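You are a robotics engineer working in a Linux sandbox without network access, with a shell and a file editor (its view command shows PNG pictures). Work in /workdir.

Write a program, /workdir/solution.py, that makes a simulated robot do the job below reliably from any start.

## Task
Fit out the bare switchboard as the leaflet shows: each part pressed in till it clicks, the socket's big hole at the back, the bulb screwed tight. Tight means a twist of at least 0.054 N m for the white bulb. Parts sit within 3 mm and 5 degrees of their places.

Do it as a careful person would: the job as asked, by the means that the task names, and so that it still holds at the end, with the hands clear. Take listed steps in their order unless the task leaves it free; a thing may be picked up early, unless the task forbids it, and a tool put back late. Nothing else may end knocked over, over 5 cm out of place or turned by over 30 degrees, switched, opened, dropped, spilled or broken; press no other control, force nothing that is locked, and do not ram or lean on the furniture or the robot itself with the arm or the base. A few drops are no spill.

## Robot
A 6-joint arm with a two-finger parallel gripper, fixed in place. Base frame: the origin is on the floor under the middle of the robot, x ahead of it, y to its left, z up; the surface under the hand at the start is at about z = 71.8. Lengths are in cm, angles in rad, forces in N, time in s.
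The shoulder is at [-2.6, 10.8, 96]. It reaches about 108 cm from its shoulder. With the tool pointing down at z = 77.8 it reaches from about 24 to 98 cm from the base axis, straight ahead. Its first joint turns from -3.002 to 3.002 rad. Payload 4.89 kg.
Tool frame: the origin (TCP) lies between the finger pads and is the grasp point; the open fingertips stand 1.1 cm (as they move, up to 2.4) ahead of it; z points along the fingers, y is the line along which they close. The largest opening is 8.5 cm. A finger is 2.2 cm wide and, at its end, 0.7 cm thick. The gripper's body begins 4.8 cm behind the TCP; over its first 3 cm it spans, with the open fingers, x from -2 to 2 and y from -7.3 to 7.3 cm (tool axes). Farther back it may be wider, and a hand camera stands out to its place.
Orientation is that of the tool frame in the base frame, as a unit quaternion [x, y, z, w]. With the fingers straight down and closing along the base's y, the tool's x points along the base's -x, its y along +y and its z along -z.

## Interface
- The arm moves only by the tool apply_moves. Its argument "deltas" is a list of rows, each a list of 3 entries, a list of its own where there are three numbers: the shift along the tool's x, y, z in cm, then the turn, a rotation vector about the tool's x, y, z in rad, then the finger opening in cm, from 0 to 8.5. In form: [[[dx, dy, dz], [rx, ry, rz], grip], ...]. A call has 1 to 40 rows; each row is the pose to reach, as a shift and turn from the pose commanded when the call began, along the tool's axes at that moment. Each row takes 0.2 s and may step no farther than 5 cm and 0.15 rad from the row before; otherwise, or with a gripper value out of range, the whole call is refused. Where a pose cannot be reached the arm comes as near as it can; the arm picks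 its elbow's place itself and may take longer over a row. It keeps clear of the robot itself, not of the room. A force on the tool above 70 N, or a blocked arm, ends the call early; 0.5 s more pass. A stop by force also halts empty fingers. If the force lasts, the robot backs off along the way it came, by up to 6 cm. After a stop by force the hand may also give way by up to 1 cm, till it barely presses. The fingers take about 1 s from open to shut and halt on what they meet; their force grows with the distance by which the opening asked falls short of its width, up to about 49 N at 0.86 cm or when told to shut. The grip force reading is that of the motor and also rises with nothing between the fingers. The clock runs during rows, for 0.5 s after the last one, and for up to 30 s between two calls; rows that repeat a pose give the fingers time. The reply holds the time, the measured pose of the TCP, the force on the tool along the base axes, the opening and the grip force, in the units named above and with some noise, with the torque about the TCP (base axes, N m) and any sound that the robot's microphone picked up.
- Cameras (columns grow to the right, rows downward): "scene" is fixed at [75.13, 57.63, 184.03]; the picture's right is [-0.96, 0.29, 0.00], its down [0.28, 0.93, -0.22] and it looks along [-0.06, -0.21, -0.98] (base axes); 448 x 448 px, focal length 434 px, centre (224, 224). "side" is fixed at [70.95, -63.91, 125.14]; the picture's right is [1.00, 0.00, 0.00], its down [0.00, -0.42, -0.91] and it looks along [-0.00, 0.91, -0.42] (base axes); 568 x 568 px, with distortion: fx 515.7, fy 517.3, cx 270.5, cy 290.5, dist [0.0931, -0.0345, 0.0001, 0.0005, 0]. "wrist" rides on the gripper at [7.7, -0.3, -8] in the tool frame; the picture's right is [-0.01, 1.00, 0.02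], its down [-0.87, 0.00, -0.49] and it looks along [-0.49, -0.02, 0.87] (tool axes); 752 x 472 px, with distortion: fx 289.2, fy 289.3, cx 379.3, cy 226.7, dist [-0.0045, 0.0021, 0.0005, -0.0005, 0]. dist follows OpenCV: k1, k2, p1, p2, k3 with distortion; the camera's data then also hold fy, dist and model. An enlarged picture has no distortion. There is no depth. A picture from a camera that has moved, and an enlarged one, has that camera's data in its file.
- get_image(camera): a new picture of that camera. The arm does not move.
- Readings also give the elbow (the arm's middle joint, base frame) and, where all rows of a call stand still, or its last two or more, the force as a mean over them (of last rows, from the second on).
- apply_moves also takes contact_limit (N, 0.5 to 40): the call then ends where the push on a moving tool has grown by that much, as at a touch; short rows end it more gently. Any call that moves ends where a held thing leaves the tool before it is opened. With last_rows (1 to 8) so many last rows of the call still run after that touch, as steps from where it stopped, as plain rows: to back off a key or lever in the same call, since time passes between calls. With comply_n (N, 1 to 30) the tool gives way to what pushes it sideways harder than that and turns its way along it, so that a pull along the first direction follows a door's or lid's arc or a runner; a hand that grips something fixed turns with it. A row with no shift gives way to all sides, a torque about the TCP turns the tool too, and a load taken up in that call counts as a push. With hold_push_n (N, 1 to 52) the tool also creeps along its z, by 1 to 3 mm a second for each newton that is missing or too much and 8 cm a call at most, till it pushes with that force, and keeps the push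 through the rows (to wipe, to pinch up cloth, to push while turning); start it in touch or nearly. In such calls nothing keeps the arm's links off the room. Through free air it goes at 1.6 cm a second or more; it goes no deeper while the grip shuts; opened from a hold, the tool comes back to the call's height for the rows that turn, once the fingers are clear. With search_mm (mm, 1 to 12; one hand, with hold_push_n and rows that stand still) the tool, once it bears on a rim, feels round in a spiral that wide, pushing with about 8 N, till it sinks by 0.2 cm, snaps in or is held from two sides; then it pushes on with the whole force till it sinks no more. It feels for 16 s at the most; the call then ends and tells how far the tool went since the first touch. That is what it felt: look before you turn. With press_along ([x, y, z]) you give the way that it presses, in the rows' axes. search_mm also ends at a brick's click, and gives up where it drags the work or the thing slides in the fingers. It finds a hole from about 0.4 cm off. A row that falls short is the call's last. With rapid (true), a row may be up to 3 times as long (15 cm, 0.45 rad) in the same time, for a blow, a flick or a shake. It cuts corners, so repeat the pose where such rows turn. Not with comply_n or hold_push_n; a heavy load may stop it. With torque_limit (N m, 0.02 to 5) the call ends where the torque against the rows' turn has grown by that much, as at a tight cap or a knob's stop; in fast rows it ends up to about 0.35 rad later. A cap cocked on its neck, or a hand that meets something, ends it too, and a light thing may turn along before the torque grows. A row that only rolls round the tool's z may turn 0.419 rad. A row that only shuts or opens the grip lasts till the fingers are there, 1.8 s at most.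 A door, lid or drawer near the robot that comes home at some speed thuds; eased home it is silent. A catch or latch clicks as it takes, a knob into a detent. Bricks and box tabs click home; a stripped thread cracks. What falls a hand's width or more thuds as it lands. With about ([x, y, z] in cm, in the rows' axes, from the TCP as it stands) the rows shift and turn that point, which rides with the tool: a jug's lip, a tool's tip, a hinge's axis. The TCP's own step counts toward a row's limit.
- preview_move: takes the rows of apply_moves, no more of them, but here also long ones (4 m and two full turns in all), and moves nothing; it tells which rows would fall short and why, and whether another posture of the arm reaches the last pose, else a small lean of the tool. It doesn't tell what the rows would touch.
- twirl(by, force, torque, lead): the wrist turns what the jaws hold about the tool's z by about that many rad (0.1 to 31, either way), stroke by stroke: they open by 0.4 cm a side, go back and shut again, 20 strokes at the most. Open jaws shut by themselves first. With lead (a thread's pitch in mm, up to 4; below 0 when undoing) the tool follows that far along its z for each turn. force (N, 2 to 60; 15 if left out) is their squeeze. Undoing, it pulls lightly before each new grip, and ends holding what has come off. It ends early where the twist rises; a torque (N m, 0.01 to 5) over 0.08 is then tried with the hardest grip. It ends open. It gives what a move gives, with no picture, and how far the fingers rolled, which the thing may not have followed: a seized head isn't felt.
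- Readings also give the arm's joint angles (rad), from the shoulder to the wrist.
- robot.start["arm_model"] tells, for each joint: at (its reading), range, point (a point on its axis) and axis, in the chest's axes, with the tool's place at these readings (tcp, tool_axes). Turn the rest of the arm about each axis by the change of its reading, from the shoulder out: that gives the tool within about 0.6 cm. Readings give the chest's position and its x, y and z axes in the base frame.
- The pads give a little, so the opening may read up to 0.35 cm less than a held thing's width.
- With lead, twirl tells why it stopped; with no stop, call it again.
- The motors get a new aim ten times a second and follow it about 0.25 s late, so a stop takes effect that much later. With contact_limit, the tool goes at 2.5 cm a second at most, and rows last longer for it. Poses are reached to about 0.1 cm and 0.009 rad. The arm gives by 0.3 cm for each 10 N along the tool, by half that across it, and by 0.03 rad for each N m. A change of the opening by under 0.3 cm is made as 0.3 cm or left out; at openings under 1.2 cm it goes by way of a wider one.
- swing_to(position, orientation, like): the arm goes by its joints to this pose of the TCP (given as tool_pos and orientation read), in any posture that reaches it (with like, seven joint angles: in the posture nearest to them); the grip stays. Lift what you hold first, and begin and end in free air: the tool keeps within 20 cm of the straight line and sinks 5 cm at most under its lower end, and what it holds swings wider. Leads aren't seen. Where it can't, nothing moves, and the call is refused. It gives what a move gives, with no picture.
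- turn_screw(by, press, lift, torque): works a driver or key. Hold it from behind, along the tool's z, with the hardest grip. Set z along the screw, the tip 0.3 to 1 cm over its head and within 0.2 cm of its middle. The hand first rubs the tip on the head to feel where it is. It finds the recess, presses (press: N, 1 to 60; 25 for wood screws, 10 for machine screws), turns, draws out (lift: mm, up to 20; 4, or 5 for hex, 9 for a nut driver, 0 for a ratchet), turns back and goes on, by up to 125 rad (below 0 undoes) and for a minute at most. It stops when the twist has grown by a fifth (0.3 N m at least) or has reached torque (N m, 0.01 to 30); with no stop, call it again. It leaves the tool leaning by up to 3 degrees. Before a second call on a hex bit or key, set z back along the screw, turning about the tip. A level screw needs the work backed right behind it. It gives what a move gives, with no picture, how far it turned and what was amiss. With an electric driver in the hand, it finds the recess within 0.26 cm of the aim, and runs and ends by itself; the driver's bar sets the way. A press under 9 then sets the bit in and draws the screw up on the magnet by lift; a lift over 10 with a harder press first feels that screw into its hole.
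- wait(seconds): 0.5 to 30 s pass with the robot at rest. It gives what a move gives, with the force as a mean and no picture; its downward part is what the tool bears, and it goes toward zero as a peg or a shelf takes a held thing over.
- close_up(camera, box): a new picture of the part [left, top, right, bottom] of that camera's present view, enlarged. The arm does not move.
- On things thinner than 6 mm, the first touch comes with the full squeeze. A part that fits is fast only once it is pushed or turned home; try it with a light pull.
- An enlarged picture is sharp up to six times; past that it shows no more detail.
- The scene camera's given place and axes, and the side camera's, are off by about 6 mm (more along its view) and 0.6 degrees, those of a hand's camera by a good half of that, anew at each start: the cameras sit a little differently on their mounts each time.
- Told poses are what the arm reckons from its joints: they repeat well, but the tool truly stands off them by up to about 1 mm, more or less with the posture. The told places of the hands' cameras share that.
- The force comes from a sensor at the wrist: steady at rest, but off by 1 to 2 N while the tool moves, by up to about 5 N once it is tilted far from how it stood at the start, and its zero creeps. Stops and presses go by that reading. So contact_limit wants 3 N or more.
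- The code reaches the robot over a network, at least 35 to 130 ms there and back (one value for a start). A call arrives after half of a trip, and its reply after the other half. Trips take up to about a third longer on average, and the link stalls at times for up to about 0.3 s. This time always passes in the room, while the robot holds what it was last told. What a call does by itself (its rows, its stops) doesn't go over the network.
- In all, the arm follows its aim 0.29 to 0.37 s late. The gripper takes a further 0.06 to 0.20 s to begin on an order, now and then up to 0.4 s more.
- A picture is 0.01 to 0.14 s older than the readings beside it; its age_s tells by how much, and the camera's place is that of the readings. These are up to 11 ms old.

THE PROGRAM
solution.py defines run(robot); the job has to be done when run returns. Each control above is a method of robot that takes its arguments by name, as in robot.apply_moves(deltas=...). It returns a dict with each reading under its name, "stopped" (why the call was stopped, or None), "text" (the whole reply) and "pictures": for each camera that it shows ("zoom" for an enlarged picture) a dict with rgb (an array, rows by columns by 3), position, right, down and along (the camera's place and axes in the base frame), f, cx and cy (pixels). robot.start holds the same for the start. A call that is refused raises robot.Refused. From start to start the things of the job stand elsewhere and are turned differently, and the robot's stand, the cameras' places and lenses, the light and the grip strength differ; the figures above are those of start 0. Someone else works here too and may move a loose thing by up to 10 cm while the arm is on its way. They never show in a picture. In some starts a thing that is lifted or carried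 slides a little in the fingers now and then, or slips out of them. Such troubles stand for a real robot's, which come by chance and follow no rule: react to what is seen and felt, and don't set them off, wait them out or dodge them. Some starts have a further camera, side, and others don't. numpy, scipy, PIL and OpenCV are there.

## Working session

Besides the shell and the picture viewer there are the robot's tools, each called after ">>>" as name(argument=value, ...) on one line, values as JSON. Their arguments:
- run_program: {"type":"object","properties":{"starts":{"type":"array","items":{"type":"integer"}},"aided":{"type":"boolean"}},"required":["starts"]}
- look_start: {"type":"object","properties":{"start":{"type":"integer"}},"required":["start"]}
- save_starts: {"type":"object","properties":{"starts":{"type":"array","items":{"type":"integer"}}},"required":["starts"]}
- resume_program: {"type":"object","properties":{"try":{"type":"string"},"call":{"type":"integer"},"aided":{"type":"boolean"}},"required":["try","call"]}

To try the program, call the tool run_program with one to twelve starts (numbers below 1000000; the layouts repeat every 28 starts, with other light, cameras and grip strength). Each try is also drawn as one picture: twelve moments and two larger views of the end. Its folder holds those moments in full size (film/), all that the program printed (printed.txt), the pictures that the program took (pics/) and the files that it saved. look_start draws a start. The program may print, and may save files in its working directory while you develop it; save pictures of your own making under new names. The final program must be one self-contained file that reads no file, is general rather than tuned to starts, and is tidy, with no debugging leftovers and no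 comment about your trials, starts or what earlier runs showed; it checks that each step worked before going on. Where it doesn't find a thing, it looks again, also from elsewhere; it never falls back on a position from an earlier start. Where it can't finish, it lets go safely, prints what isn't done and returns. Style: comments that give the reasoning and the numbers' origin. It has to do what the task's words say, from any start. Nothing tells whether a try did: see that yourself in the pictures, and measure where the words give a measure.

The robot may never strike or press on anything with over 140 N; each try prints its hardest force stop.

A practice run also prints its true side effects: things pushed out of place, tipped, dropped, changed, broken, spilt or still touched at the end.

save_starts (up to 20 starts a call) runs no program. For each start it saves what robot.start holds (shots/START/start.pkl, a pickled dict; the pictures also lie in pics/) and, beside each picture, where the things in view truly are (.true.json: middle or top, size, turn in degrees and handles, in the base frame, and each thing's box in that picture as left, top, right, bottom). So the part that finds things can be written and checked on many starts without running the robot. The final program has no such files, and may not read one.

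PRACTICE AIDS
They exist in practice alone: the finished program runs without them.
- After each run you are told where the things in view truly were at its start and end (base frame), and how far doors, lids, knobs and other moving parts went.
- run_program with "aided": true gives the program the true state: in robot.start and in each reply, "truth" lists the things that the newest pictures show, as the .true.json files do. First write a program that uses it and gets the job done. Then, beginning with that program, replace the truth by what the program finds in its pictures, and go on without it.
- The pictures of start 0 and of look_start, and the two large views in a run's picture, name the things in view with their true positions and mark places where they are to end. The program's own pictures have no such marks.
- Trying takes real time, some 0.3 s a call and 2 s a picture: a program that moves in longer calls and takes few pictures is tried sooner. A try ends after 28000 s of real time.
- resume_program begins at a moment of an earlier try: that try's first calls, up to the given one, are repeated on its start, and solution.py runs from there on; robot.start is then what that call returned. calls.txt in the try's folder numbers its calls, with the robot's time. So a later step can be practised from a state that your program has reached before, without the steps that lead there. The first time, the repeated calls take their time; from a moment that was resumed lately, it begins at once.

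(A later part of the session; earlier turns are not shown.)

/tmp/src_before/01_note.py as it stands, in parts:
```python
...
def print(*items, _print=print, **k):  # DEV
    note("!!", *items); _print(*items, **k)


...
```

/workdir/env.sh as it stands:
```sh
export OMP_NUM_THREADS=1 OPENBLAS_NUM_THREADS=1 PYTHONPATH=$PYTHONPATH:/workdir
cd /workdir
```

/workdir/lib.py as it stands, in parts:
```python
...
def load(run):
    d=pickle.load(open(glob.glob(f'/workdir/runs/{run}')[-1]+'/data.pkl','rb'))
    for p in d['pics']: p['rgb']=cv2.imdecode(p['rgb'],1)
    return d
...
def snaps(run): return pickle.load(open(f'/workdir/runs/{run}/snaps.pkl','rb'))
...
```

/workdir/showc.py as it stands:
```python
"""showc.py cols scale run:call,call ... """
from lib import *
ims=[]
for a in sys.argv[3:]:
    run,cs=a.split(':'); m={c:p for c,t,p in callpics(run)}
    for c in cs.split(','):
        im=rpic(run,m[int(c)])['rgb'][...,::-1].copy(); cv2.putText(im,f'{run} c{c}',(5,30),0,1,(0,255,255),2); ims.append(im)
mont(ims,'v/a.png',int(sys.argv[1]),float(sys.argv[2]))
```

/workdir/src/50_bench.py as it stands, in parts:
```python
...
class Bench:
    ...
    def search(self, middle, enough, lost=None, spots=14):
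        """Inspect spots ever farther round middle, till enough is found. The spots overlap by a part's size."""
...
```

>>> run_program(starts=[238,239,240,241,242,244,246,247,249,250,251,146])

```text
start 238: the program ran to its end; ended at 831 s after 488 calls; force stops 0; side effects: none; picture: runs/023_start238/film.png
truly, at the start (base frame, cm): bare switchboard middle [65.1, 46.6, 74.7], turned -39.0 degrees; bulb holder middle [29.6, 73.6, 75.5], turned 29.0 degrees; three-pin module middle [38.4, 83.6, 75.0], turned -175.0 degrees; china fuse base middle [41.8, 63.8, 74.8], turned 115.0 degrees; pilot lamp middle [36.6, 56.7, 74.5], turned -131.0 degrees; white switch middle [22.5, 66.3, 74.5], turned -52.0 degrees; white switch middle [43.0, 47.6, 74.6], turned 119.0 degrees; fan regulator middle [28.4, 79.4, 74.8], turned -48.0 degrees; red switch middle [44.3, 58.8, 74.9], turned 91.0 degrees; china fuse carrier middle [48.2, 69.7, 75.1], turned 137.0 degrees; regulator knob middle [33.3, 63.5, 74.4], turned -24.0 degrees; blue adaptor middle [36.2, 73.3, 75.3], turned 20.0 degrees; white bulb middle [53.6, 64.5, 77.1], turned -23.0 degrees; fittings board middle [40.5, 67.3, 73.5], turned -43.0 degrees
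truly, at the end (base frame, cm): bare switchboard middle [65.1, 46.6, 74.7], turned -39.0 degrees; bulb holder middle [60.6, 54.6, 77.3], turned 11.0 degrees; three-pin module middle [73.8, 43.9, 76.8], turned -39.0 degrees; china fuse base middle [65.6, 50.5, 76.6], turned -39.0 degrees; pilot lamp middle [69.2, 47.6, 76.8], turned -136.0 degrees; white switch middle [54.8, 49.7, 76.7], turned -39.0 degrees; white switch middle [58.5, 46.7, 76.7], turned 141.0 degrees; fan regulator middle [63.7, 42.5, 76.9], turned -128.0 degrees; red switch middle [69.2, 38.2, 76.7], turned 141.0 degrees; china fuse carrier middle [65.6, 50.5, 78.5], turned 142.0 degrees; regulator knob middle [63.7, 42.5, 78.6], turned -85.0 degrees; blue adaptor middle [73.9, 44.1, 78.7], turned -39.0 degrees; white bulb middle [60.6, 54.6, 81.4], turned -108.0 degrees; fittings board middle [40.5, 67.3, 73.5], turned -43.0 degrees
truly, parts that move: matchbox tray slides from 0 (shut) to 37 (open) mm: 0 at the start, 0 to 0 on the way, 0 at the end; brass gas spindle turns from 0 (shut) to 160 (open) degrees: 0 at the start, 0 to 0 on the way, 0 at the end
Trying again: stopped on the way: stopped in row 5: the held thing left the tool; the commanded pose is now the measured one.
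Looking for the knob.
Each part has clicked in, and the bulb is tight.

start 239: the program ran to its end; ended at 855 s after 508 calls; force stops 0; side effects: none; picture: runs/023_start239/film.png
truly, at the start (base frame, cm): bare switchboard middle [79.0, 43.3, 73.8], turned -35.0 degrees; bulb holder middle [53.9, 78.3, 74.6], turned -161.0 degrees; three-pin module middle [56.2, 66.4, 74.1], turned -43.0 degrees; china fuse base middle [61.4, 62.7, 73.9], turned -15.0 degrees; pilot lamp middle [53.7, 51.8, 72.9], turned -47.0 degrees; white switch middle [45.4, 64.3, 74.0], turned 83.0 degrees; white switch middle [58.8, 47.3, 73.3], turned -28.0 degrees; fan regulator middle [41.9, 73.0, 73.5], turned -125.0 degrees; red switch middle [68.3, 58.5, 74.0], turned 160.0 degrees; china fuse carrier middle [66.6, 68.3, 74.2], turned 141.0 degrees; regulator knob middle [49.6, 68.8, 73.6], turned 15.0 degrees; blue adaptor middle [60.9, 73.1, 74.4], turned -36.0 degrees; white bulb middle [72.0, 63.8, 76.0], turned -175.0 degrees
truly, at the end (base frame, cm): bare switchboard middle [78.3, 43.2, 73.8], turned -35.0 degrees; bulb holder middle [73.6, 50.3, 76.3], turned 149.0 degrees; three-pin module middle [86.6, 41.2, 75.8], turned -35.0 degrees; china fuse base middle [78.6, 46.9, 75.6], turned -35.0 degrees; pilot lamp middle [82.1, 44.4, 75.7], turned 20.0 degrees; white switch middle [68.5, 45.5, 75.7], turned 145.0 degrees; white switch middle [72.2, 42.9, 75.7], turned -35.0 degrees; fan regulator middle [77.3, 39.3, 75.9], turned -34.0 degrees; red switch middle [82.6, 35.6, 75.7], turned 145.0 degrees; china fuse carrier middle [78.6, 46.9, 77.4], turned 146.0 degrees; regulator knob middle [77.3, 39.3, 77.5], turned -20.0 degrees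; blue adaptor middle [86.7, 41.4, 77.5], turned -35.0 degrees; white bulb middle [73.6, 50.4, 80.1], turned -86.0 degrees
truly, parts that move: matchbox tray slides from 0 (shut) to 34 (open) mm: 0 at the start, 0 to 0 on the way, 0 at the end
Each part has clicked in, and the bulb is tight.

start 240: the program ran to its end; ended at 865 s after 520 calls; force stops 1, the hardest at 126 N; side effects: none; picture: runs/023_start240/film.png
truly, at the start (base frame, cm): bare switchboard middle [77.6, 44.5, 73.5], turned -35.0 degrees; bulb holder middle [42.4, 68.6, 74.3], turned 132.0 degrees; three-pin module middle [43.8, 50.4, 73.6], turned 143.0 degrees; china fuse base middle [42.9, 76.6, 73.2], turned 4.0 degrees; pilot lamp middle [66.4, 62.5, 72.7], turned -30.0 degrees; white switch middle [33.7, 62.3, 73.8], turned 140.0 degrees; white switch middle [50.9, 50.6, 73.8], turned 4.0 degrees; fan regulator middle [47.2, 62.7, 74.0], turned -90.0 degrees; red switch middle [56.6, 50.2, 73.8], turned -69.0 degrees; china fuse carrier middle [57.3, 61.9, 73.9], turned 135.0 degrees; regulator knob middle [52.4, 57.7, 73.3], turned -123.0 degrees; blue adaptor middle [56.3, 71.3, 73.4], turned -131.0 degrees; white bulb middle [62.2, 57.0, 75.8], turned -161.0 degrees
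truly, at the end (base frame, cm): bare switchboard middle [77.6, 44.6, 73.5], turned -35.0 degrees; bulb holder middle [72.9, 51.6, 76.0], turned 107.0 degrees; three-pin module middle [85.9, 42.7, 75.5], turned -34.0 degrees; china fuse base middle [77.9, 48.2, 75.3], turned -35.0 degrees; pilot lamp middle [81.4, 45.8, 75.5], turned -75.0 degrees; white switch middle [71.6, 44.2, 75.5], turned 145.0 degrees; white switch middle [67.9, 46.8, 75.5], turned -35.0 degrees; fan regulator middle [76.7, 40.7, 75.7], turned -125.0 degrees; red switch middle [82.0, 37.0, 75.5], turned -35.0 degrees; china fuse carrier middle [77.9, 48.2, 77.1], turned 145.0 degrees; regulator knob middle [76.7, 40.7, 77.2], turned -113.0 degrees; blue adaptor middle [85.9, 42.8, 77.3], turned -34.0 degrees; white bulb middle [72.9, 51.6, 79.8], turned -31.0 degrees; fittings board middle [50.1, 60.0, 72.5], turned -45.0 degrees
truly, parts that move: matchbox tray slides from 0 (shut) to 38 (open) mm: 0 at the start, 0 to 0 on the way, 0 at the end; minus key slides from 0 (shut) to 2 (open) mm: -0 at the start, -0 to -0 on the way, -0 at the end
Each part has clicked in, and the bulb is tight.

start 241: the program ran to its end; ended at 1017 s after 589 calls; force stops 1, the hardest at 70 N; side effects: eggshell was pushed out of place; eggshell was pushed out of place; picture: runs/023_start241/film.png
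truly, at the start (base frame, cm): bare switchboard middle [79.7, 25.9, 73.8], turned -44.0 degrees; bulb holder middle [42.1, 57.3, 74.6], turned -108.0 degrees; three-pin module middle [46.9, 64.7, 73.9], turned 0.0 degrees; china fuse base middle [58.1, 47.6, 73.9], turned 53.0 degrees; pilot lamp middle [50.6, 39.6, 73.6], turned -102.0 degrees; white switch middle [36.2, 54.7, 73.8], turned -91.0 degrees; white switch middle [53.4, 39.9, 74.0], turned -173.0 degrees; fan regulator middle [50.1, 53.8, 74.2], turned -73.0 degrees; red switch middle [59.7, 39.1, 74.0], turned 127.0 degrees; china fuse carrier middle [61.5, 52.4, 74.2], turned 131.0 degrees; regulator knob middle [44.8, 49.2, 73.6], turned -8.0 degrees; blue adaptor middle [56.7, 58.1, 74.3], turned -49.0 degrees; white bulb middle [80.0, 51.5, 73.7], turned 149.0 degrees
truly, at the end (base frame, cm): bare switchboard middle [79.6, 25.8, 73.8], turned -44.0 degrees; bulb holder middle [76.2, 33.6, 76.3], turned -141.0 degrees; three-pin module middle [87.4, 22.6, 75.7], turned -44.0 degrees; china fuse base middle [80.5, 29.4, 75.6], turned 136.0 degrees; pilot lamp middle [83.5, 26.4, 75.7], turned -145.0 degrees; white switch middle [73.6, 26.6, 75.7], turned -44.0 degrees; white switch middle [70.4, 29.7, 75.7], turned 136.0 degrees; fan regulator middle [78.0, 22.2, 75.9], turned -134.0 degrees; red switch middle [82.6, 17.7, 75.7], turned 136.0 degrees; china fuse carrier middle [80.5, 29.4, 77.3], turned 136.0 degrees; regulator knob middle [78.0, 22.2, 77.5], turned -82.0 degrees; blue adaptor middle [87.5, 22.7, 77.5], turned -45.0 degrees; white bulb middle [76.2, 33.6, 80.1], turned -80.0 degrees; fittings board middle [54.1, 51.0, 72.7], turned -49.0 degrees
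truly, parts that move: matchbox tray slides from 0 (shut) to 37 (open) mm: 0 at the start, 0 to 0 on the way, 0 at the end; black gas knob turns from 0 (shut) to 160 (open) degrees: 0 at the start, 0 to 0 on the way, 0 at the end; plus key slides from 0 (shut) to 2 (open) mm: -0 at the start, -0 to -0 on the way, -0 at the end; minus key slides from 0 (shut) to 2 (open) mm: -0 at the start, -0 to -0 on the way, -0 at the end
Trying again: stopped on the way: stopped in row 7: the held thing left the tool; the commanded pose is now the measured one.
Looking for the bulb.
Trying again: the hand met something over the bulb.
Trying again: the hand met something over the bulb.
Each part has clicked in, and the bulb is tight.

start 242: the program ran to its end; ended at 927 s after 539 calls; force stops 0; side effects: none; picture: runs/023_start242/film.png
truly, at the start (base frame, cm): bare switchboard middle [84.2, 32.8, 73.1], turned -60.0 degrees; bulb holder middle [60.0, 59.0, 74.0], turned -47.0 degrees; three-pin module middle [61.6, 71.9, 73.4], turned 157.0 degrees; china fuse base middle [67.5, 44.6, 73.2], turned 27.0 degrees; pilot lamp middle [52.5, 46.9, 72.4], turned -138.0 degrees; white switch middle [48.2, 64.6, 73.4], turned 144.0 degrees; white switch middle [63.5, 40.3, 73.4], turned 114.0 degrees; fan regulator middle [55.0, 64.8, 73.6], turned 118.0 degrees; red switch middle [63.0, 54.1, 73.4], turned 141.0 degrees; china fuse carrier middle [46.5, 60.6, 73.1], turned 48.0 degrees; regulator knob middle [50.2, 54.9, 72.9], turned -82.0 degrees; blue adaptor middle [55.8, 52.5, 73.7], turned 89.0 degrees; white bulb middle [73.4, 50.9, 75.6], turned -1.0 degrees; fittings board middle [60.7, 56.0, 72.0], turned -53.0 degrees
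truly, at the end (base frame, cm): bare switchboard middle [84.2, 32.8, 73.1], turned -60.0 degrees; bulb holder middle [82.8, 42.0, 75.8], turned -62.0 degrees; three-pin module middle [91.6, 27.2, 75.3], turned -60.0 degrees; china fuse base middle [86.2, 36.4, 75.0], turned -60.0 degrees; pilot lamp middle [88.5, 32.3, 75.2], turned -71.0 degrees; white switch middle [75.6, 39.5, 75.2], turned 121.0 degrees; white switch middle [78.0, 35.3, 75.2], turned 120.0 degrees; fan regulator middle [81.5, 29.5, 75.4], turned 30.0 degrees; red switch middle [85.1, 23.4, 75.2], turned 120.0 degrees; china fuse carrier middle [86.2, 36.4, 77.0], turned -59.0 degrees; regulator knob middle [81.5, 29.5, 77.1], turned -142.0 degrees; blue adaptor middle [91.7, 27.2, 77.2], turned -60.0 degrees; white bulb middle [82.8, 42.0, 80.0], turned 78.0 degrees
truly, parts that move: matchbox tray slides from 0 (shut) to 37 (open) mm: 0 at the start, 0 to 0 on the way, 0 at the end; plus key slides from 0 (shut) to 2 (open) mm: -0 at the start, -0 to -0 on the way, -0 at the end
Each part has clicked in, and the bulb is tight.

start 244: the program ran to its end; ended at 1004 s after 545 calls; force stops 1, the hardest at 70 N; side effects: none; picture: runs/023_start244/film.png
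truly, at the start (base frame, cm): bare switchboard middle [76.8, 50.5, 73.3], turned -45.0 degrees; bulb holder middle [49.1, 73.2, 74.1], turned -151.0 degrees; three-pin module middle [52.4, 87.1, 72.8], turned -158.0 degrees; china fuse base middle [60.2, 62.1, 73.4], turned 121.0 degrees; pilot lamp middle [33.9, 75.6, 72.4], turned -76.0 degrees; white switch middle [38.8, 68.6, 73.5], turned 77.0 degrees; white switch middle [56.8, 53.6, 73.5], turned 168.0 degrees; fan regulator middle [40.4, 82.2, 73.0], turned 41.0 degrees; red switch middle [50.7, 65.7, 73.5], turned 142.0 degrees; china fuse carrier middle [59.5, 71.0, 73.7], turned 138.0 degrees; regulator knob middle [40.6, 64.4, 72.8], turned -141.0 degrees; blue adaptor middle [54.1, 76.2, 73.9], turned -42.0 degrees; white bulb middle [66.5, 71.1, 73.7], turned 85.0 degrees
truly, at the end (base frame, cm): bare switchboard middle [75.5, 49.9, 73.3], turned -45.0 degrees; bulb holder middle [72.2, 57.8, 75.8], turned 164.0 degrees; three-pin module middle [83.4, 46.4, 75.3], turned -45.0 degrees; china fuse base middle [76.5, 53.5, 75.1], turned 135.0 degrees; pilot lamp middle [79.5, 50.4, 75.2], turned 152.0 degrees; white switch middle [66.2, 53.9, 75.2], turned 135.0 degrees; white switch middle [69.4, 50.7, 75.2], turned 135.0 degrees; fan regulator middle [73.8, 46.2, 75.4], turned -45.0 degrees; red switch middle [78.5, 41.5, 75.2], turned -45.0 degrees; china fuse carrier middle [76.5, 53.5, 76.9], turned 134.0 degrees; regulator knob middle [73.8, 46.2, 77.0], turned -171.0 degrees; blue adaptor middle [83.6, 46.5, 77.1], turned -46.0 degrees; white bulb middle [72.2, 57.8, 79.7], turned -129.0 degrees
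truly, parts that move: matchbox tray slides from 0 (shut) to 36 (open) mm: 0 at the start, 0 to 0 on the way, 0 at the end
Each part has clicked in, and the bulb is tight.

start 246: the program ran to its end; ended at 830 s after 504 calls; force stops 1, the hardest at 70 N; side effects: none; picture: runs/023_start246/film.png
truly, at the start (base frame, cm): bare switchboard middle [79.1, 40.6, 73.1], turned -42.0 degrees; bulb holder middle [52.6, 70.3, 73.9], turned 51.0 degrees; three-pin module middle [54.4, 85.0, 72.6], turned 74.0 degrees; china fuse base middle [63.4, 59.9, 73.2], turned 29.0 degrees; pilot lamp middle [65.7, 53.6, 72.1], turned -121.0 degrees; white switch middle [41.4, 67.0, 73.3], turned 42.0 degrees; white switch middle [58.7, 56.3, 73.3], turned -134.0 degrees; fan regulator middle [46.4, 71.1, 73.5], turned 87.0 degrees; red switch middle [57.6, 63.8, 73.3], turned 102.0 degrees; china fuse carrier middle [62.4, 70.6, 73.4], turned 144.0 degrees; regulator knob middle [45.2, 61.9, 72.8], turned 79.0 degrees; blue adaptor middle [56.1, 75.3, 73.6], turned -40.0 degrees; white bulb middle [68.3, 66.3, 75.4], turned 38.0 degrees; fittings board middle [55.2, 67.4, 72.0], turned -36.0 degrees
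truly, at the end (base frame, cm): bare switchboard middle [79.1, 40.6, 73.1], turned -42.0 degrees; bulb holder middle [75.2, 48.6, 75.6], turned 39.0 degrees; three-pin module middle [87.4, 37.5, 75.1], turned -42.0 degrees; china fuse base middle [79.8, 44.4, 74.9], turned -42.0 degrees; pilot lamp middle [83.2, 41.4, 75.1], turned -54.0 degrees; white switch middle [72.7, 41.1, 75.1], turned -42.0 degrees; white switch middle [69.3, 44.3, 75.1], turned -42.0 degrees; fan regulator middle [77.6, 36.8, 75.3], turned 48.0 degrees; red switch middle [82.6, 32.2, 75.1], turned -42.0 degrees; china fuse carrier middle [79.8, 44.4, 76.8], turned 138.0 degrees; regulator knob middle [77.6, 36.8, 76.9], turned 22.0 degrees; blue adaptor middle [87.5, 37.7, 77.0], turned -42.0 degrees; white bulb middle [75.1, 48.6, 79.6], turned 169.0 degrees
truly, parts that move: matchbox tray slides from 0 (shut) to 35 (open) mm: 0 at the start, 0 to 0 on the way, 0 at the end
Each part has clicked in, and the bulb is tight.

start 247: the program ran to its end; ended at 953 s after 546 calls; force stops 0; side effects: none; picture: runs/023_start247/film.png
truly, at the start (base frame, cm): bare switchboard middle [77.5, 55.4, 73.3], turned -48.0 degrees; bulb holder middle [35.7, 74.5, 74.2], turned 170.0 degrees; three-pin module middle [39.9, 82.1, 73.6], turned -60.0 degrees; china fuse base middle [47.6, 66.4, 73.4], turned 70.0 degrees; pilot lamp middle [44.0, 59.7, 73.6], turned 33.0 degrees; white switch middle [31.6, 68.3, 73.6], turned 35.0 degrees; white switch middle [48.0, 58.0, 73.6], turned 0.0 degrees; fan regulator middle [40.9, 70.2, 73.8], turned -41.0 degrees; red switch middle [55.0, 63.7, 73.6], turned 144.0 degrees; china fuse carrier middle [54.3, 73.8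, 73.7], turned 146.0 degrees; regulator knob middle [30.2, 76.8, 72.3], turned 19.0 degrees; blue adaptor middle [53.6, 84.0, 72.8], turned 14.0 degrees; white bulb middle [63.6, 74.2, 73.7], turned 99.0 degrees
truly, at the end (base frame, cm): bare switchboard middle [71.8, 47.6, 73.3], turned -49.0 degrees; bulb holder middle [68.7, 56.4, 76.0], turned 165.0 degrees; three-pin module middle [80.1, 43.4, 75.5], turned -49.0 degrees; china fuse base middle [73.1, 51.5, 75.3], turned 131.0 degrees; pilot lamp middle [76.1, 47.9, 75.4], turned 14.0 degrees; white switch middle [65.2, 48.9, 75.4], turned -49.0 degrees; white switch middle [62.0, 52.6, 75.4], turned -49.0 degrees; fan regulator middle [69.7, 43.8, 75.7], turned -139.0 degrees; red switch middle [74.4, 38.5, 75.4], turned 131.0 degrees; china fuse carrier middle [73.1, 51.5, 77.2], turned 131.0 degrees; regulator knob middle [69.7, 43.8, 77.4], turned 75.0 degrees; blue adaptor middle [80.2, 43.5, 77.4], turned -49.0 degrees; white bulb middle [68.7, 56.4, 80.2], turned 18.0 degrees
truly, parts that move: matchbox tray slides from 0 (shut) to 35 (open) mm: 0 at the start, 0 to 0 on the way, 0 at the end
Each part has clicked in, and the bulb is tight.

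start 249: the program ran to its end; ended at 817 s after 494 calls; force stops 0; side effects: none; picture: runs/023_start249/film.png
truly, at the start (base frame, cm): bare switchboard middle [73.6, 44.1, 73.1], turned -37.0 degrees; bulb holder middle [39.0, 60.7, 74.0], turned -39.0 degrees; three-pin module middle [38.7, 76.2, 73.4], turned 162.0 degrees; china fuse base middle [44.0, 55.2, 73.2], turned -67.0 degrees; pilot lamp middle [47.6, 40.9, 72.1], turned -128.0 degrees; white switch middle [29.3, 56.9, 73.4], turned -128.0 degrees; white switch middle [42.9, 47.5, 73.4], turned 174.0 degrees; fan regulator middle [31.5, 64.6, 73.6], turned -118.0 degrees; red switch middle [50.1, 53.8, 73.4], turned 133.0 degrees; china fuse carrier middle [48.8, 63.2, 73.5], turned 140.0 degrees; regulator knob middle [52.3, 49.3, 72.9], turned -83.0 degrees; blue adaptor middle [42.6, 68.6, 73.7], turned -40.0 degrees; white bulb middle [54.7, 58.3, 75.6], turned 45.0 degrees; fittings board middle [41.1, 60.3, 72.0], turned -40.0 degrees
truly, at the end (base frame, cm): bare switchboard middle [73.6, 44.1, 73.1], turned -37.0 degrees; bulb holder middle [68.7, 52.2, 75.9], turned -46.0 degrees; three-pin module middle [82.6, 41.7, 75.3], turned -37.0 degrees; china fuse base middle [74.0, 48.2, 75.1], turned -37.0 degrees; pilot lamp middle [77.8, 45.3, 75.2], turned 90.0 degrees; white switch middle [62.9, 47.0, 75.2], turned -37.0 degrees; white switch middle [66.9, 44.0, 75.2], turned 143.0 degrees; fan regulator middle [72.4, 39.9, 75.5], turned -127.0 degrees; red switch middle [78.1, 35.7, 75.2], turned 143.0 degrees; china fuse carrier middle [74.0, 48.2, 77.0], turned 143.0 degrees; regulator knob middle [72.4, 39.9, 77.2], turned -90.0 degrees; blue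 adaptor middle [82.7, 41.9, 77.2], turned -37.0 degrees; white bulb middle [68.7, 52.2, 80.0], turned -91.0 degrees; fittings board middle [41.1, 60.3, 72.0], turned -40.0 degrees
truly, parts that move: power key slides from 0 (shut) to 2 (open) mm: -0 at the start, -0 to -0 on the way, -0 at the end; plus key slides from 0 (shut) to 2 (open) mm: -0 at the start, -0 to -0 on the way, -0 at the end; matchbox tray slides from 0 (shut) to 39 (open) mm: 0 at the start, 0 to 0 on the way, 0 at the end; minus key slides from 0 (shut) to 2 (open) mm: -0 at the start, -0 to -0 on the way, -0 at the end
Each part has clicked in, and the bulb is tight.

start 250: the program ran to its end; ended at 1041 s after 581 calls; force stops 0; side effects: none; picture: runs/023_start250/film.png
truly, at the start (base frame, cm): bare switchboard middle [79.7, 35.7, 74.2], turned -57.0 degrees; bulb holder middle [50.8, 63.7, 75.0], turned 156.0 degrees; three-pin module middle [53.1, 80.0, 74.4], turned 11.0 degrees; china fuse base middle [58.6, 53.7, 74.3], turned -149.0 degrees; pilot lamp middle [50.1, 55.8, 74.1], turned 110.0 degrees; white switch middle [38.3, 69.5, 74.3], turned -103.0 degrees; white switch middle [53.1, 49.8, 74.5], turned 86.0 degrees; fan regulator middle [43.8, 75.1, 74.5], turned 114.0 degrees; red switch middle [54.5, 59.1, 74.5], turned 52.0 degrees; china fuse carrier middle [59.5, 41.1, 73.5], turned -58.0 degrees; regulator knob middle [45.1, 61.4, 74.0], turned 145.0 degrees; blue adaptor middle [58.2, 70.1, 74.8], turned -60.0 degrees; white bulb middle [68.9, 65.0, 74.1], turned 16.0 degrees; switchboard leaflet middle [101.2, 8.1, 85.2], turned -63.0 degrees
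truly, at the end (base frame, cm): bare switchboard middle [79.6, 35.5, 74.2], turned -56.0 degrees; bulb holder middle [77.9, 43.8, 76.7], turned 89.0 degrees; three-pin module middle [86.6, 30.6, 76.2], turned -57.0 degrees; china fuse base middle [81.2, 38.8, 76.0], turned 124.0 degrees; pilot lamp middle [83.6, 35.2, 76.1], turned -90.0 degrees; white switch middle [73.9, 37.4, 76.1], turned -56.0 degrees; white switch middle [71.4, 41.1, 76.1], turned 123.0 degrees; fan regulator middle [77.3, 32.3, 76.3], turned 34.0 degrees; red switch middle [80.9, 26.8, 76.1], turned 124.0 degrees; china fuse carrier middle [81.2, 38.8, 77.8], turned -56.0 degrees; regulator knob middle [77.3, 32.3, 77.9], turned 119.0 degrees; blue adaptor middle [86.7, 30.7, 77.9], turned -57.0 degrees; white bulb middle [77.9, 43.8, 80.5], turned 51.0 degrees
truly, parts that move: matchbox tray slides from 0 (shut) to 39 (open) mm: 0 at the start, 0 to 0 on the way, 0 at the end
Each part has clicked in, and the bulb is tight.

start 251: the program ran to its end; ended at 923 s after 508 calls; force stops 1, the hardest at 70 N; side effects: none; picture: runs/023_start251/film.png
truly, at the start (base frame, cm): bare switchboard middle [69.0, 33.4, 74.7], turned -34.0 degrees; bulb holder middle [41.1, 72.8, 75.6], turned 75.0 degrees; three-pin module middle [44.7, 66.0, 75.0], turned -102.0 degrees; china fuse base middle [53.6, 49.9, 74.8], turned 63.0 degrees; pilot lamp middle [37.2, 63.0, 74.6], turned 150.0 degrees; white switch middle [34.2, 70.5, 75.0], turned 55.0 degrees; white switch middle [45.8, 46.9, 75.0], turned 76.0 degrees; fan regulator middle [48.0, 77.0, 75.2], turned 72.0 degrees; red switch middle [43.2, 57.5, 75.0], turned 157.0 degrees; china fuse carrier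 middle [54.6, 62.1, 75.1], turned 118.0 degrees; regulator knob middle [29.0, 67.3, 73.7], turned 42.0 degrees; blue adaptor middle [51.0, 69.3, 75.3], turned -62.0 degrees; white bulb middle [63.3, 59.9, 75.0], turned 83.0 degrees; fittings board middle [46.6, 62.4, 73.6], turned -62.0 degrees
truly, at the end (base frame, cm): bare switchboard middle [69.0, 33.4, 74.7], turned -34.0 degrees; bulb holder middle [63.7, 40.9, 77.4], turned 9.0 degrees; three-pin module middle [78.0, 31.5, 76.8], turned -34.0 degrees; china fuse base middle [69.2, 37.4, 76.6], turned 146.0 degrees; pilot lamp middle [73.0, 34.8, 76.8], turned -17.0 degrees; white switch middle [58.4, 35.6, 76.8], turned -34.0 degrees; white switch middle [62.4, 32.9, 76.8], turned 147.0 degrees; fan regulator middle [68.0, 29.2, 77.0], turned 146.0 degrees; red switch middle [73.9, 25.3, 76.8], turned 146.0 degrees; china fuse carrier middle [69.2, 37.4, 78.5], turned 146.0 degrees; regulator knob middle [68.0, 29.2, 78.7], turned 38.0 degrees; blue adaptor middle [78.0, 31.6, 78.7], turned -34.0 degrees; white bulb middle [63.7, 40.9, 81.5], turned 135.0 degrees
truly, parts that move: matchbox tray slides from 0 (shut) to 35 (open) mm: 0 at the start, 0 to 0 on the way, 0 at the end
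Each part has clicked in, and the bulb is tight.

start 146: the program ran to its end; ended at 892 s after 517 calls; force stops 0; side effects: none; picture: runs/023_start146/film.png
truly, at the start (base frame, cm): bare switchboard middle [77.5, 44.0, 74.4], turned -45.0 degrees; bulb holder middle [47.0, 58.0, 75.3], turned -146.0 degrees; three-pin module middle [48.9, 80.9, 74.7], turned 36.0 degrees; china fuse base middle [50.8, 67.7, 74.5], turned -134.0 degrees; pilot lamp middle [36.0, 65.6, 74.2], turned -93.0 degrees; white switch middle [35.8, 69.7, 74.7], turned -122.0 degrees; white switch middle [56.1, 50.1, 74.7], turned -122.0 degrees; fan regulator middle [42.9, 75.8, 74.9], turned -29.0 degrees; red switch middle [56.1, 61.8, 74.7], turned 56.0 degrees; china fuse carrier middle [62.0, 72.8, 74.8], turned 40.0 degrees; regulator knob middle [40.8, 63.7, 74.1], turned -113.0 degrees; blue adaptor middle [54.6, 74.6, 75.0], turned -45.0 degrees; white bulb middle [66.4, 62.7, 77.0], turned 12.0 degrees; fittings board middle [52.2, 66.1, 73.2], turned -45.0 degrees
truly, at the end (base frame, cm): bare switchboard middle [77.5, 44.1, 74.4], turned -45.0 degrees; bulb holder middle [73.7, 53.2, 77.3], turned -117.0 degrees; three-pin module middle [86.6, 40.1, 76.7], turned -45.0 degrees; china fuse base middle [78.6, 48.2, 76.4], turned 135.0 degrees; pilot lamp middle [82.1, 44.6, 76.6], turned 117.0 degrees; white switch middle [70.5, 45.0, 76.6], turned 135.0 degrees; white switch middle [66.8, 48.7, 76.6], turned -45.0 degrees; fan regulator middle [75.6, 39.9, 76.8], turned 45.0 degrees; red switch middle [80.9, 34.5, 76.6], turned 135.0 degrees; china fuse carrier middle [78.6, 48.2, 78.5], turned -46.0 degrees; regulator knob middle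 [75.6, 39.9, 78.7], turned -112.0 degrees; blue adaptor middle [86.7, 40.2, 78.8], turned -45.0 degrees; white bulb middle [73.7, 53.2, 81.7], turned 117.0 degrees
truly, parts that move: power key slides from 0 (shut) to 2 (open) mm: -0 at the start, -0 to -0 on the way, -0 at the end; matchbox tray slides from 0 (shut) to 34 (open) mm: 0 at the start, 0 to 0 on the way, 0 at the end; minus key slides from 0 (shut) to 2 (open) mm: -0 at the start, -0 to -0 on the way, -0 at the end
Each part has clicked in, and the bulb is tight.
```

```bash
cd /workdir && . ./env.sh && cp solution.py sol_023.py; python3 audit.py 023 | cut -c1-190; grep -B8 -A6 "stop:.*force" runs/023_start240/log.txt | cut -c1-170; echo; grep "slid\|sought\|calibration" runs/023_start247/log.txt | cut -c1-150; head -4 runs/023_start247/log.txt; echo; sed -n '/== bulb [0-9]/,$p' runs/023_start241/log.txt | cut -c1-140
```

```text
023_start146 snaps 111111111110 F 40 search 000100000000 off [0.03 0.05 0.13] minsc 0.7 twirl ['9.21T', '0.02T'] [] cpu 87.66
023_start238 snaps 111111111110 F 40 search 000000000000 off [0.02 0.03 0.12] minsc 0.74 twirl ['7.94T', '0.02T'] [] cpu 83.8
023_start239 snaps 111111111110 F 30 search 000100101000 off [0.03 0.02 0.09] minsc 0.67 twirl ['10.0?', '0.49T', '0.0T'] [] cpu 71.78
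023_start240 snaps 111111111110 F 40 search 000001000000 off [0.02 0.1  0.15] minsc 0.72 twirl ['9.23T', '0.02T'] [] cpu 89.68
023_start241 snaps 111111111110 F 40 search 000000100001 off [0.02 0.04 0.11] minsc 0.58 twirl ['10.0?', '1.36T', '0.02T'] [] cpu 134.23
023_start242 snaps 111111111110 F 40 search 000000000000 off [0.05 0.05 0.09] minsc 0.78 twirl ['10.0?', '1.06T', '0.02T'] [] cpu 107.25
023_start244 snaps 111111111110 F 40 search 011000000000 off [0.02 0.03 0.09] minsc 0.8 twirl ['10.0?', '0.66T', '0.02T'] [] cpu 95.34
023_start246 snaps 111111111110 F 40 search 000000000000 off [0.03 0.02 0.09] minsc 0.79 twirl ['10.0?', '0.33T', '0.02T'] [] cpu 81.83
023_start247 snaps 111111111110 F 40 search 000000000000 off [0.02 0.03 0.09] minsc 0.83 twirl ['9.09T', '0.0T'] [] cpu 110.53
023_start249 snaps 111111111110 F 40 search 000100000000 off [0.05 0.04 0.11] minsc 0.72 twirl ['7.75T', '0.02T'] [] cpu 71.85
023_start250 snaps 111111111110 F 40 search 100100000000 off [0.01 0.02 0.12] minsc 0.7 twirl ['9.21T', '0.02T'] [] cpu 124.96
023_start251 snaps 111111111110 F 40 search 000000000000 off [0.04 0.04 0.12] minsc 0.7 twirl ['10.0?', '1.06T', '0.0T'] [] cpu 78.59
322     held 0.86 0.86 [-0.    0.    0.01] [-0.   0.   0.2]
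323     board 0.88 [0.07 0.07 0.01]
326     touch 1.16 [-0.01 -0.03] 0.14
327     light push 0.96
336     board 0.87 [ 0.   -0.01  0.01]
336     last look 0.94 [ 0.05 -0.02  0.23]
339     push 20 0.58 [-2.94 -1.31 12.58] None
340     push 30 0.43 [-6.27 -1.98 28.13] None
341     stop: stopped in row 3: the force on the tool passed its limit at 126 N (the readings are from after the stop); the 
341     heard: snap 545.7
341     push 40 0.06 [-2.16  0.76 23.74] stopped in row 3: the force on the tool passed its limit at 126 N (the readings are from after the stop); the commanded pose is n
342     pressed 1.3 1.29
350     board 0.84 [-0.01  0.02  0.01]
350     seated 0.87 [ 0.01 -0.02  0.05] [-0.  0.  0.]
350 == red switch 555.8 70.44

16 calibration [-0.    0.16  0.17 -0.88 -0.    0.01  0.   -0.27 -0.12 -0.24  0.03] [0.96 0.97 1.   1.   1.  ]
35 calibration [-0.01 -0.1  -0.08 -0.2  -0.    0.    0.01 -0.21 -0.11 -0.32  0.01] [1.   1.   0.99 0.99 1.  ]
5 leaflet 0.75 [94.98 21.19 72.26] -0.83 0.93
7 board 0.95 [77.51 55.33 75.32] 1.0
16 calibration [-0.    0.16  0.17 -0.88 -0.    0.01  0.   -0.27 -0.12 -0.24  0.03] [0.96 0.97 1.   1.   1.  ]
22 touch 0.38

503 == bulb 799.0 112.52
507     seen [('bulb', 0.91, 76)] 2
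507     plan True 2.43 [144.12  72.  ] 4.13 5.33
509     last look 0.94 [-0.   -0.02 -0.  ]
512     grip 4.13 4.15 17.8 [-0.3   0.08  0.2 ]
513     weight -0.67
515     held 0.85 0.85 [-0.01  0.03  0.  ] [0. 0. 0.]
516     stop: stopped in row 7: the held thing left the tool; the commanded pose is now the measured one
516 !! Trying again: stopped on the way: stopped in row 7: the held thing left the tool; the commanded pose is now the measured one.
520     board 0.89 [-0.    0.05 -0.  ]
520 !! Looking for the bulb.
522     board 0.9 [-0.   -0.01 -0.  ]
526     seen [('bulb', 0.9, 75)] 3
530     seen [('bulb', 0.91, 75)] 4
530     plan True 2.27 [21.38 54.  ] 4.13 5.33
532     last look 0.99 [-0.01 -0.01  0.  ]
534 !! Trying again: the hand met something over the bulb.
538     board 0.89 [ 0.04 -0.01  0.  ]
542     seen [('bulb', 0.92, 76)] 5
542     plan True 2.28 [21.71 54.  ] 4.13 5.33
544     last look 0.98 [-0.02  0.01  0.  ]
546 !! Trying again: the hand met something over the bulb.
550     board 0.89 [-0.02 -0.02  0.  ]
554     seen [('bulb', 0.92, 76)] 6
554     plan True 2.28 [21.65 54.  ] 4.13 5.33
556     last look 0.98 [0. 0. 0.]
559     grip 4.13 4.11 16.3 [-0.15 -0.32  1.03]
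560     weight -0.32
562     held 0.87 0.87 [-0.01  0.02 -0.01] [0.  0.  0.1]
564     held 0.82 0.82 [-0.06  0.01 -0.03] [0.  0.1 0. ]
565     board 0.82 [-0.02 -0.01  0.  ]
568     touch 1.38 [0.01 0.02] 53.89
569     light push 1.32
570     stop: stopped in row 5: it sank and bears again, or is held from two sides; the commanded pose is now the measured o
570     search 0.39 [ 0.17 -0.06] stopped in row 5: it sank and bears again, or is held from two sides; the commanded pose is now the measur
577     board 0.83 [0.09 0.02 0.01]
577     last look 0.94 [-0.02  0.06  0.22]
579     twirl None 10.0 [-0.08 -0.02  0.07]
580     twirl the twist at the wrist rose to the torque asked for 1.36 [-0.05 -0.    0.04]
581     twirl the twist at the wrist rose to the torque asked for 0.02 [-0.05 -0.01  0.07]
587     board 0.8 [-0.02 -0.    0.  ]
587     seated 0.9 [0.   0.04 0.  ] [ 0.  0. -0.]
589 !! Each part has clicked in, and the bulb is tight.
589 end 134.23
```

```bash
cd /workdir && . ./env.sh && python3 - <<'E'
import glob,re,collections
tot=collections.Counter(); st=collections.Counter()
for f in sorted(glob.glob('runs/01[3457]_*/log.txt')+glob.glob('runs/02[23]_*/log.txt')):
    L=open(f).read().splitlines(); mode=None; seq=[]
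    for i,l in enumerate(L):
        m=re.match(r'\d+ == (\D+) ',l)
        if m: name=m.group(1)
        if ' touch ' in l: mode='held'; seq=[]
        if 'last look' in l: mode='finger'; seq=[]
        m=re.search(r'  push (\d+) (\S+) \[(.*?)\] (.*)',l)
        if m:
            seq.append((int(m.group(1)),float(m.group(2)),round(float(m.group(3).split()[2]))))
            if 'snap' in L[i-1]: tot[mode,seq[-1][0]]+=1
            k=re.search(r'limit at (\d+)',m.group(4))
            if k: print(f.split('/')[1],l.split()[0],name,mode,seq,k.group(1)); st[mode,seq[-1][0]]+=1
            if mode=='finger' and 'snap' in L[i-1]: tot['f',name]+=1
print(sorted(tot.items(),key=str),st)
E
python3 showc.py 4 0.45 023_start241:505,515,524,528,532,540,544,556
```

```text
013_start23 78 bulb holder held [(20, 0.51, 14), (30, 0.03, 27)] 70
014_start11 230 pilot lamp finger [(20, 0.47, 17), (30, -0.0, 22)] 70
014_start11 528 adaptor finger [(20, 0.53, 15), (30, 0.35, 28), (40, 0.02, 35)] 70
014_start23 290 regulator finger [(20, 0.53, 15), (30, 0.08, 27)] 70
014_start26 124 socket finger [(20, 0.5, 15), (30, 0.4, 28), (40, 0.01, 107)] 70
014_start7 66 bulb holder held [(20, 0.51, 11), (30, 0.03, 26)] 70
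014_start7 207 pilot lamp finger [(20, 0.43, 16), (30, 0.03, 48)] 70
015_start63 207 pilot lamp finger [(20, 0.45, 15), (30, -0.01, 28)] 70
015_start72 89 bulb holder held [(20, 0.46, 14), (30, 0.02, 32)] 70
015_start72 409 regulator finger [(20, 0.5, 19), (30, 0.08, 27)] 70
015_start73 84 bulb holder held [(20, 0.52, 15), (30, 0.43, 28), (40, 0.03, 34)] 70
015_start74 360 regulator finger [(20, 0.53, 18), (30, 0.06, 30)] 70
015_start81 343 regulator finger [(20, 0.55, 16), (30, 0.06, 27)] 70
015_start83 292 regulator finger [(20, 0.47, 17), (30, 0.09, 28)] 70
017_start103 291 regulator finger [(20, 0.54, 16), (30, 0.06, 26)] 70
017_start103 439 adaptor finger [(20, 0.52, 17), (30, 0.39, 28), (40, 0.04, 41)] 70
017_start88 353 regulator finger [(20, 0.46, 16), (30, 0.07, 21)] 70
022_start140 61 bulb holder held [(20, 0.41, 17), (30, 0.03, 45)] 70
022_start147 307 regulator finger [(20, 0.45, 17), (30, 0.09, 2)] 70
022_start148 206 pilot lamp finger [(20, 0.38, 15), (30, 0.01, 33)] 70
022_start151 314 regulator finger [(20, 0.55, 14), (30, 0.08, 24)] 70
022_start151 501 adaptor finger [(20, 0.54, 17), (30, 0.43, 28), (40, 0.02, 35)] 70
022_start202 60 bulb holder held [(20, 0.54, 12), (30, 0.03, 28)] 70
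023_start240 341 regulator finger [(20, 0.58, 13), (30, 0.43, 28), (40, 0.06, 24)] 126
023_start241 364 regulator finger [(20, 0.58, 14), (30, 0.43, 28), (40, 0.07, 30)] 70
023_start244 346 regulator finger [(20, 0.45, 16), (30, 0.06, 40)] 70
023_start246 326 regulator finger [(20, 0.47, 18), (30, 0.1, 28)] 70
023_start251 314 regulator finger [(20, 0.47, 16), (30, 0.09, 28)] 70
[(('f', 'adaptor'), 14), (('f', 'fuse base'), 3), (('f', 'knob'), 2), (('f', 'pilot lamp'), 34), (('f', 'red switch'), 57), (('f', 'regulator'), 53), (('f', 'socket'), 1), (('f', 'white switch'), 110), (('finger', 20), 101), (('finger', 30), 117), (('finger', 40), 55), (('finger', 52), 1), (('held', 20), 167), (('held', 30), 179), (('held', 40), 78), (('held', 52), 1)] Counter({('finger', 30): 16, ('finger', 40): 6, ('held', 30): 5, ('held', 40): 1})
```

View /workdir/v/a.png

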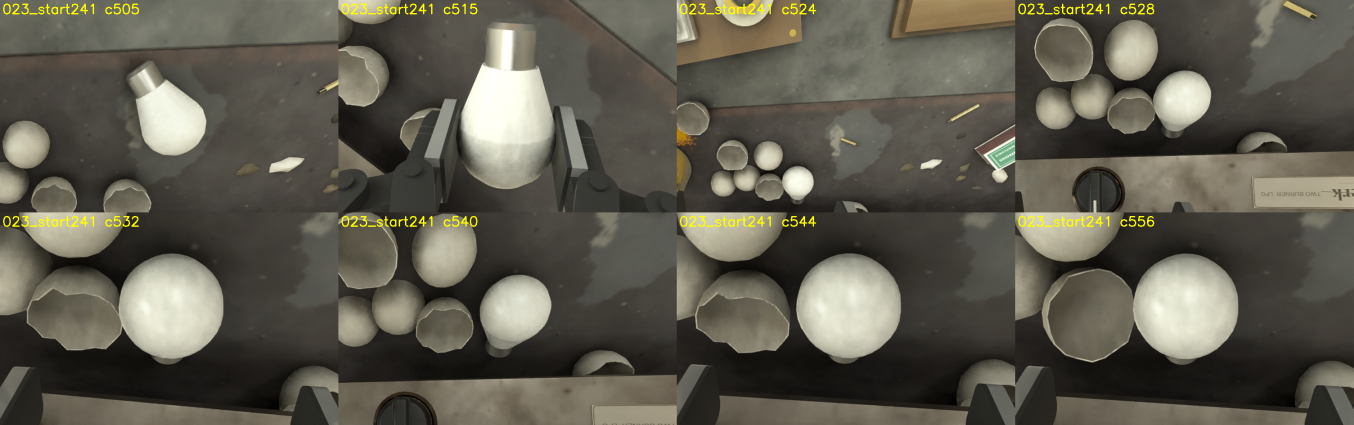

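```bash
cd /workdir && . ./env.sh && python3 - <<'E'
import glob,re,collections,numpy as np
D=collections.defaultdict(list)
for f in sorted(glob.glob('runs/01[3457]_*/log.txt')+glob.glob('runs/02[23]_*/log.txt')):
    L=open(f).read().splitlines(); mode=None; seq=[]
    for i,l in enumerate(L):
        m=re.match(r'\d+ == (\D+) ',l)
        if m: name=m.group(1)
        if ' touch ' in l: mode='held'; seq=[]
        if 'last look' in l: mode='finger'; seq=[]
        m=re.search(r'  push (\d+) (\S+) \[(.*?)\] (.*)',l)
        if m:
            seq.append((int(m.group(1)),float(m.group(2)),round(float(m.group(3).split()[2]))))
            if 'snap' in L[i-1]: D[name,mode].append((seq[-1][0],'limit' in l,seq[-2][1]-seq[-1][1] if len(seq)>1 else np.nan))
for k,a in sorted(D.items()):
    a=np.array(a); print(k,' '.join(f'{F}:{int(a[a[:,0]==F,1].sum())}/{(a[:,0]==F).sum()}' for F in (20,30,40,52)),'drop',np.nanmedian(a[:,2]).round(2))
import pickle
for r,c in (('023_start240',341),('023_start241',364),('014_start26',124)):
    S=pickle.load(open(f'runs/{r}/snaps.pkl','rb')); print(S[c-1]['reply']['time'],S[c]['reply']['text'][:420].replace('\n',' | '))
S=pickle.load(open('runs/023_start241/snaps.pkl','rb')); print(S[514]['reply']['tool_pos'],S[516]['reply']['tool_pos'],S[514]['reply']['time'],S[516]['reply']['time'],S[516]['table'])
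from scipy.spatial.transform import Rotation as R
M=R.from_quat(S[514]['reply']['orientation']).as_matrix()
for row in S[516]['call'][1]['deltas'][:10]: print((M@row[0]).round(1),(M@row[1]).round(2))
print(np.round(S[516]['clutter'],1),np.round(S[532]['clutter'],1),S[532]['loose'][0][1][:3,3])
E
```

```text
('adaptor', 'finger') 20:0/1 30:0/0 40:3/12 52:0/1 drop 0.4
('adaptor', 'held') 20:0/0 30:0/19 40:0/24 52:0/1 drop 0.48
('bulb holder', 'held') 20:0/6 30:5/53 40:1/7 52:0/0 drop 0.47
('fuse base', 'finger') 20:0/3 30:0/0 40:0/0 52:0/0 drop nan
('fuse base', 'held') 20:0/63 30:0/0 40:0/0 52:0/0 drop nan
('fuse carrier', 'held') 20:0/61 30:0/0 40:0/1 52:0/0 drop 0.3
('knob', 'finger') 20:0/0 30:0/0 40:0/2 52:0/0 drop 0.11
('knob', 'held') 20:0/6 30:0/27 40:0/26 52:0/0 drop 0.14
('pilot lamp', 'finger') 20:0/17 30:4/17 40:0/0 52:0/0 drop 0.42
('pilot lamp', 'held') 20:0/14 30:0/13 40:0/0 52:0/0 drop 0.45
('red switch', 'finger') 20:0/16 30:0/27 40:0/14 52:0/0 drop 0.1
('red switch', 'held') 20:0/2 30:0/2 40:0/3 52:0/0 drop 0.09
('regulator', 'finger') 20:0/9 30:12/36 40:2/8 52:0/0 drop 0.42
('regulator', 'held') 20:0/2 30:0/9 40:0/1 52:0/0 drop 0.48
('socket', 'finger') 20:0/0 30:0/0 40:1/1 52:0/0 drop 0.39
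('socket', 'held') 20:0/9 30:0/45 40:0/11 52:0/0 drop 0.48
('white switch', 'finger') 20:0/55 30:0/37 40:0/18 52:0/0 drop 0.09
('white switch', 'held') 20:0/4 30:0/11 40:0/5 52:0/0 drop 0.1
544.6 time: 545.7 | tool_pos: [76.82, 40.83, 78.75] | orientation: [-0.216, 0.976, 0.001, 0.001] | contact_force: [-2.3, -0.7, 4.4] | mean force: [-1.93, 1.11, 23.91] | ft_torque: [-0.06, 0.1, 0.02] | grip_width: 1.29 | grasp_force: 0.0 | joint angles: [0.358, 0.977, 0.0, 1.038, 2.016, 1.569, -0.079] | elbow: [38.79, 12.98, 119.8] | joints allow a turn about the tool's z of: [3.142, -2.967] | chest position: [-0.01, 0.0, 96.01] | chest axes: [[1.
591.6 time: 592.7 | tool_pos: [77.99, 22.33, 78.98] | orientation: [-0.006, 1.0, -0.003, -0.002] | contact_force: [0.7, -0.6, 1.5] | mean force: [-4.14, -1.02, 30.09] | ft_torque: [-0.02, 0.15, 0.0] | grip_width: 1.33 | grasp_force: 0.1 | joint angles: [0.124, 0.833, 0.0, 1.314, 2.143, 1.574, 0.112] | elbow: [37.09, 4.6, 124.6] | joints allow a turn about the tool's z of: [2.793, -3.142] | chest position: [0.01, -0.0, 96.01] | chest axes: [[1.0, 
225.2 time: 226.2 | tool_pos: [86.72, 30.76, 79.9] | orientation: [0.111, 0.994, 0.001, 0.002] | contact_force: [-2.1, -0.6, 3.3] | mean force: [-19.46, -6.71, 106.67] | ft_torque: [-0.03, 0.04, 0.01] | grip_width: 0.0 | grasp_force: 53.5 | joint angles: [0.209, 1.094, 0.0, 0.773, 1.871, 1.571, 0.431] | elbow: [42.79, 8.5, 115.51] | joints allow a turn about the tool's z of: [2.618, -3.491] | chest position: [0.0, -0.02, 96.0] | chest axes: [[1.0
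[80.04, 52.83, 79.12] [78.73, 47.76, 85.56] 814.7 816.8 71.88984823094152
[-0.   0.   2.2] [0. 0. 0.]
[-0.   0.   4.4] [0. 0. 0.]
[-0.   0.   6.5] [0. 0. 0.]
[-0.4 -1.5  6.5] [ 0.05 -0.09 -0.07]
[-0.8 -3.   6.5] [ 0.11 -0.17 -0.15]
[-1.2 -4.4  6.5] [ 0.17 -0.25 -0.22]
[-1.5 -5.9  6.5] [ 0.23 -0.34 -0.3 ]
[-1.9 -7.4  6.6] [ 0.3  -0.41 -0.37]
[-2.3 -8.9  6.6] [ 0.37 -0.49 -0.44]
[ -2.7 -10.4   6.6] [ 0.44 -0.57 -0.51]
[[88.5 45.6 73.7]
 [29.4 63.2 73.7]] [[88.6 45.7 73.7]
 [96.6 43.4 73.7]
 [93.9 45.2 73.7]
 [29.4 63.2 73.7]] [92.326202   53.90305499 72.81600532]<stdin>:15: RuntimeWarning: All-NaN slice encountered
```

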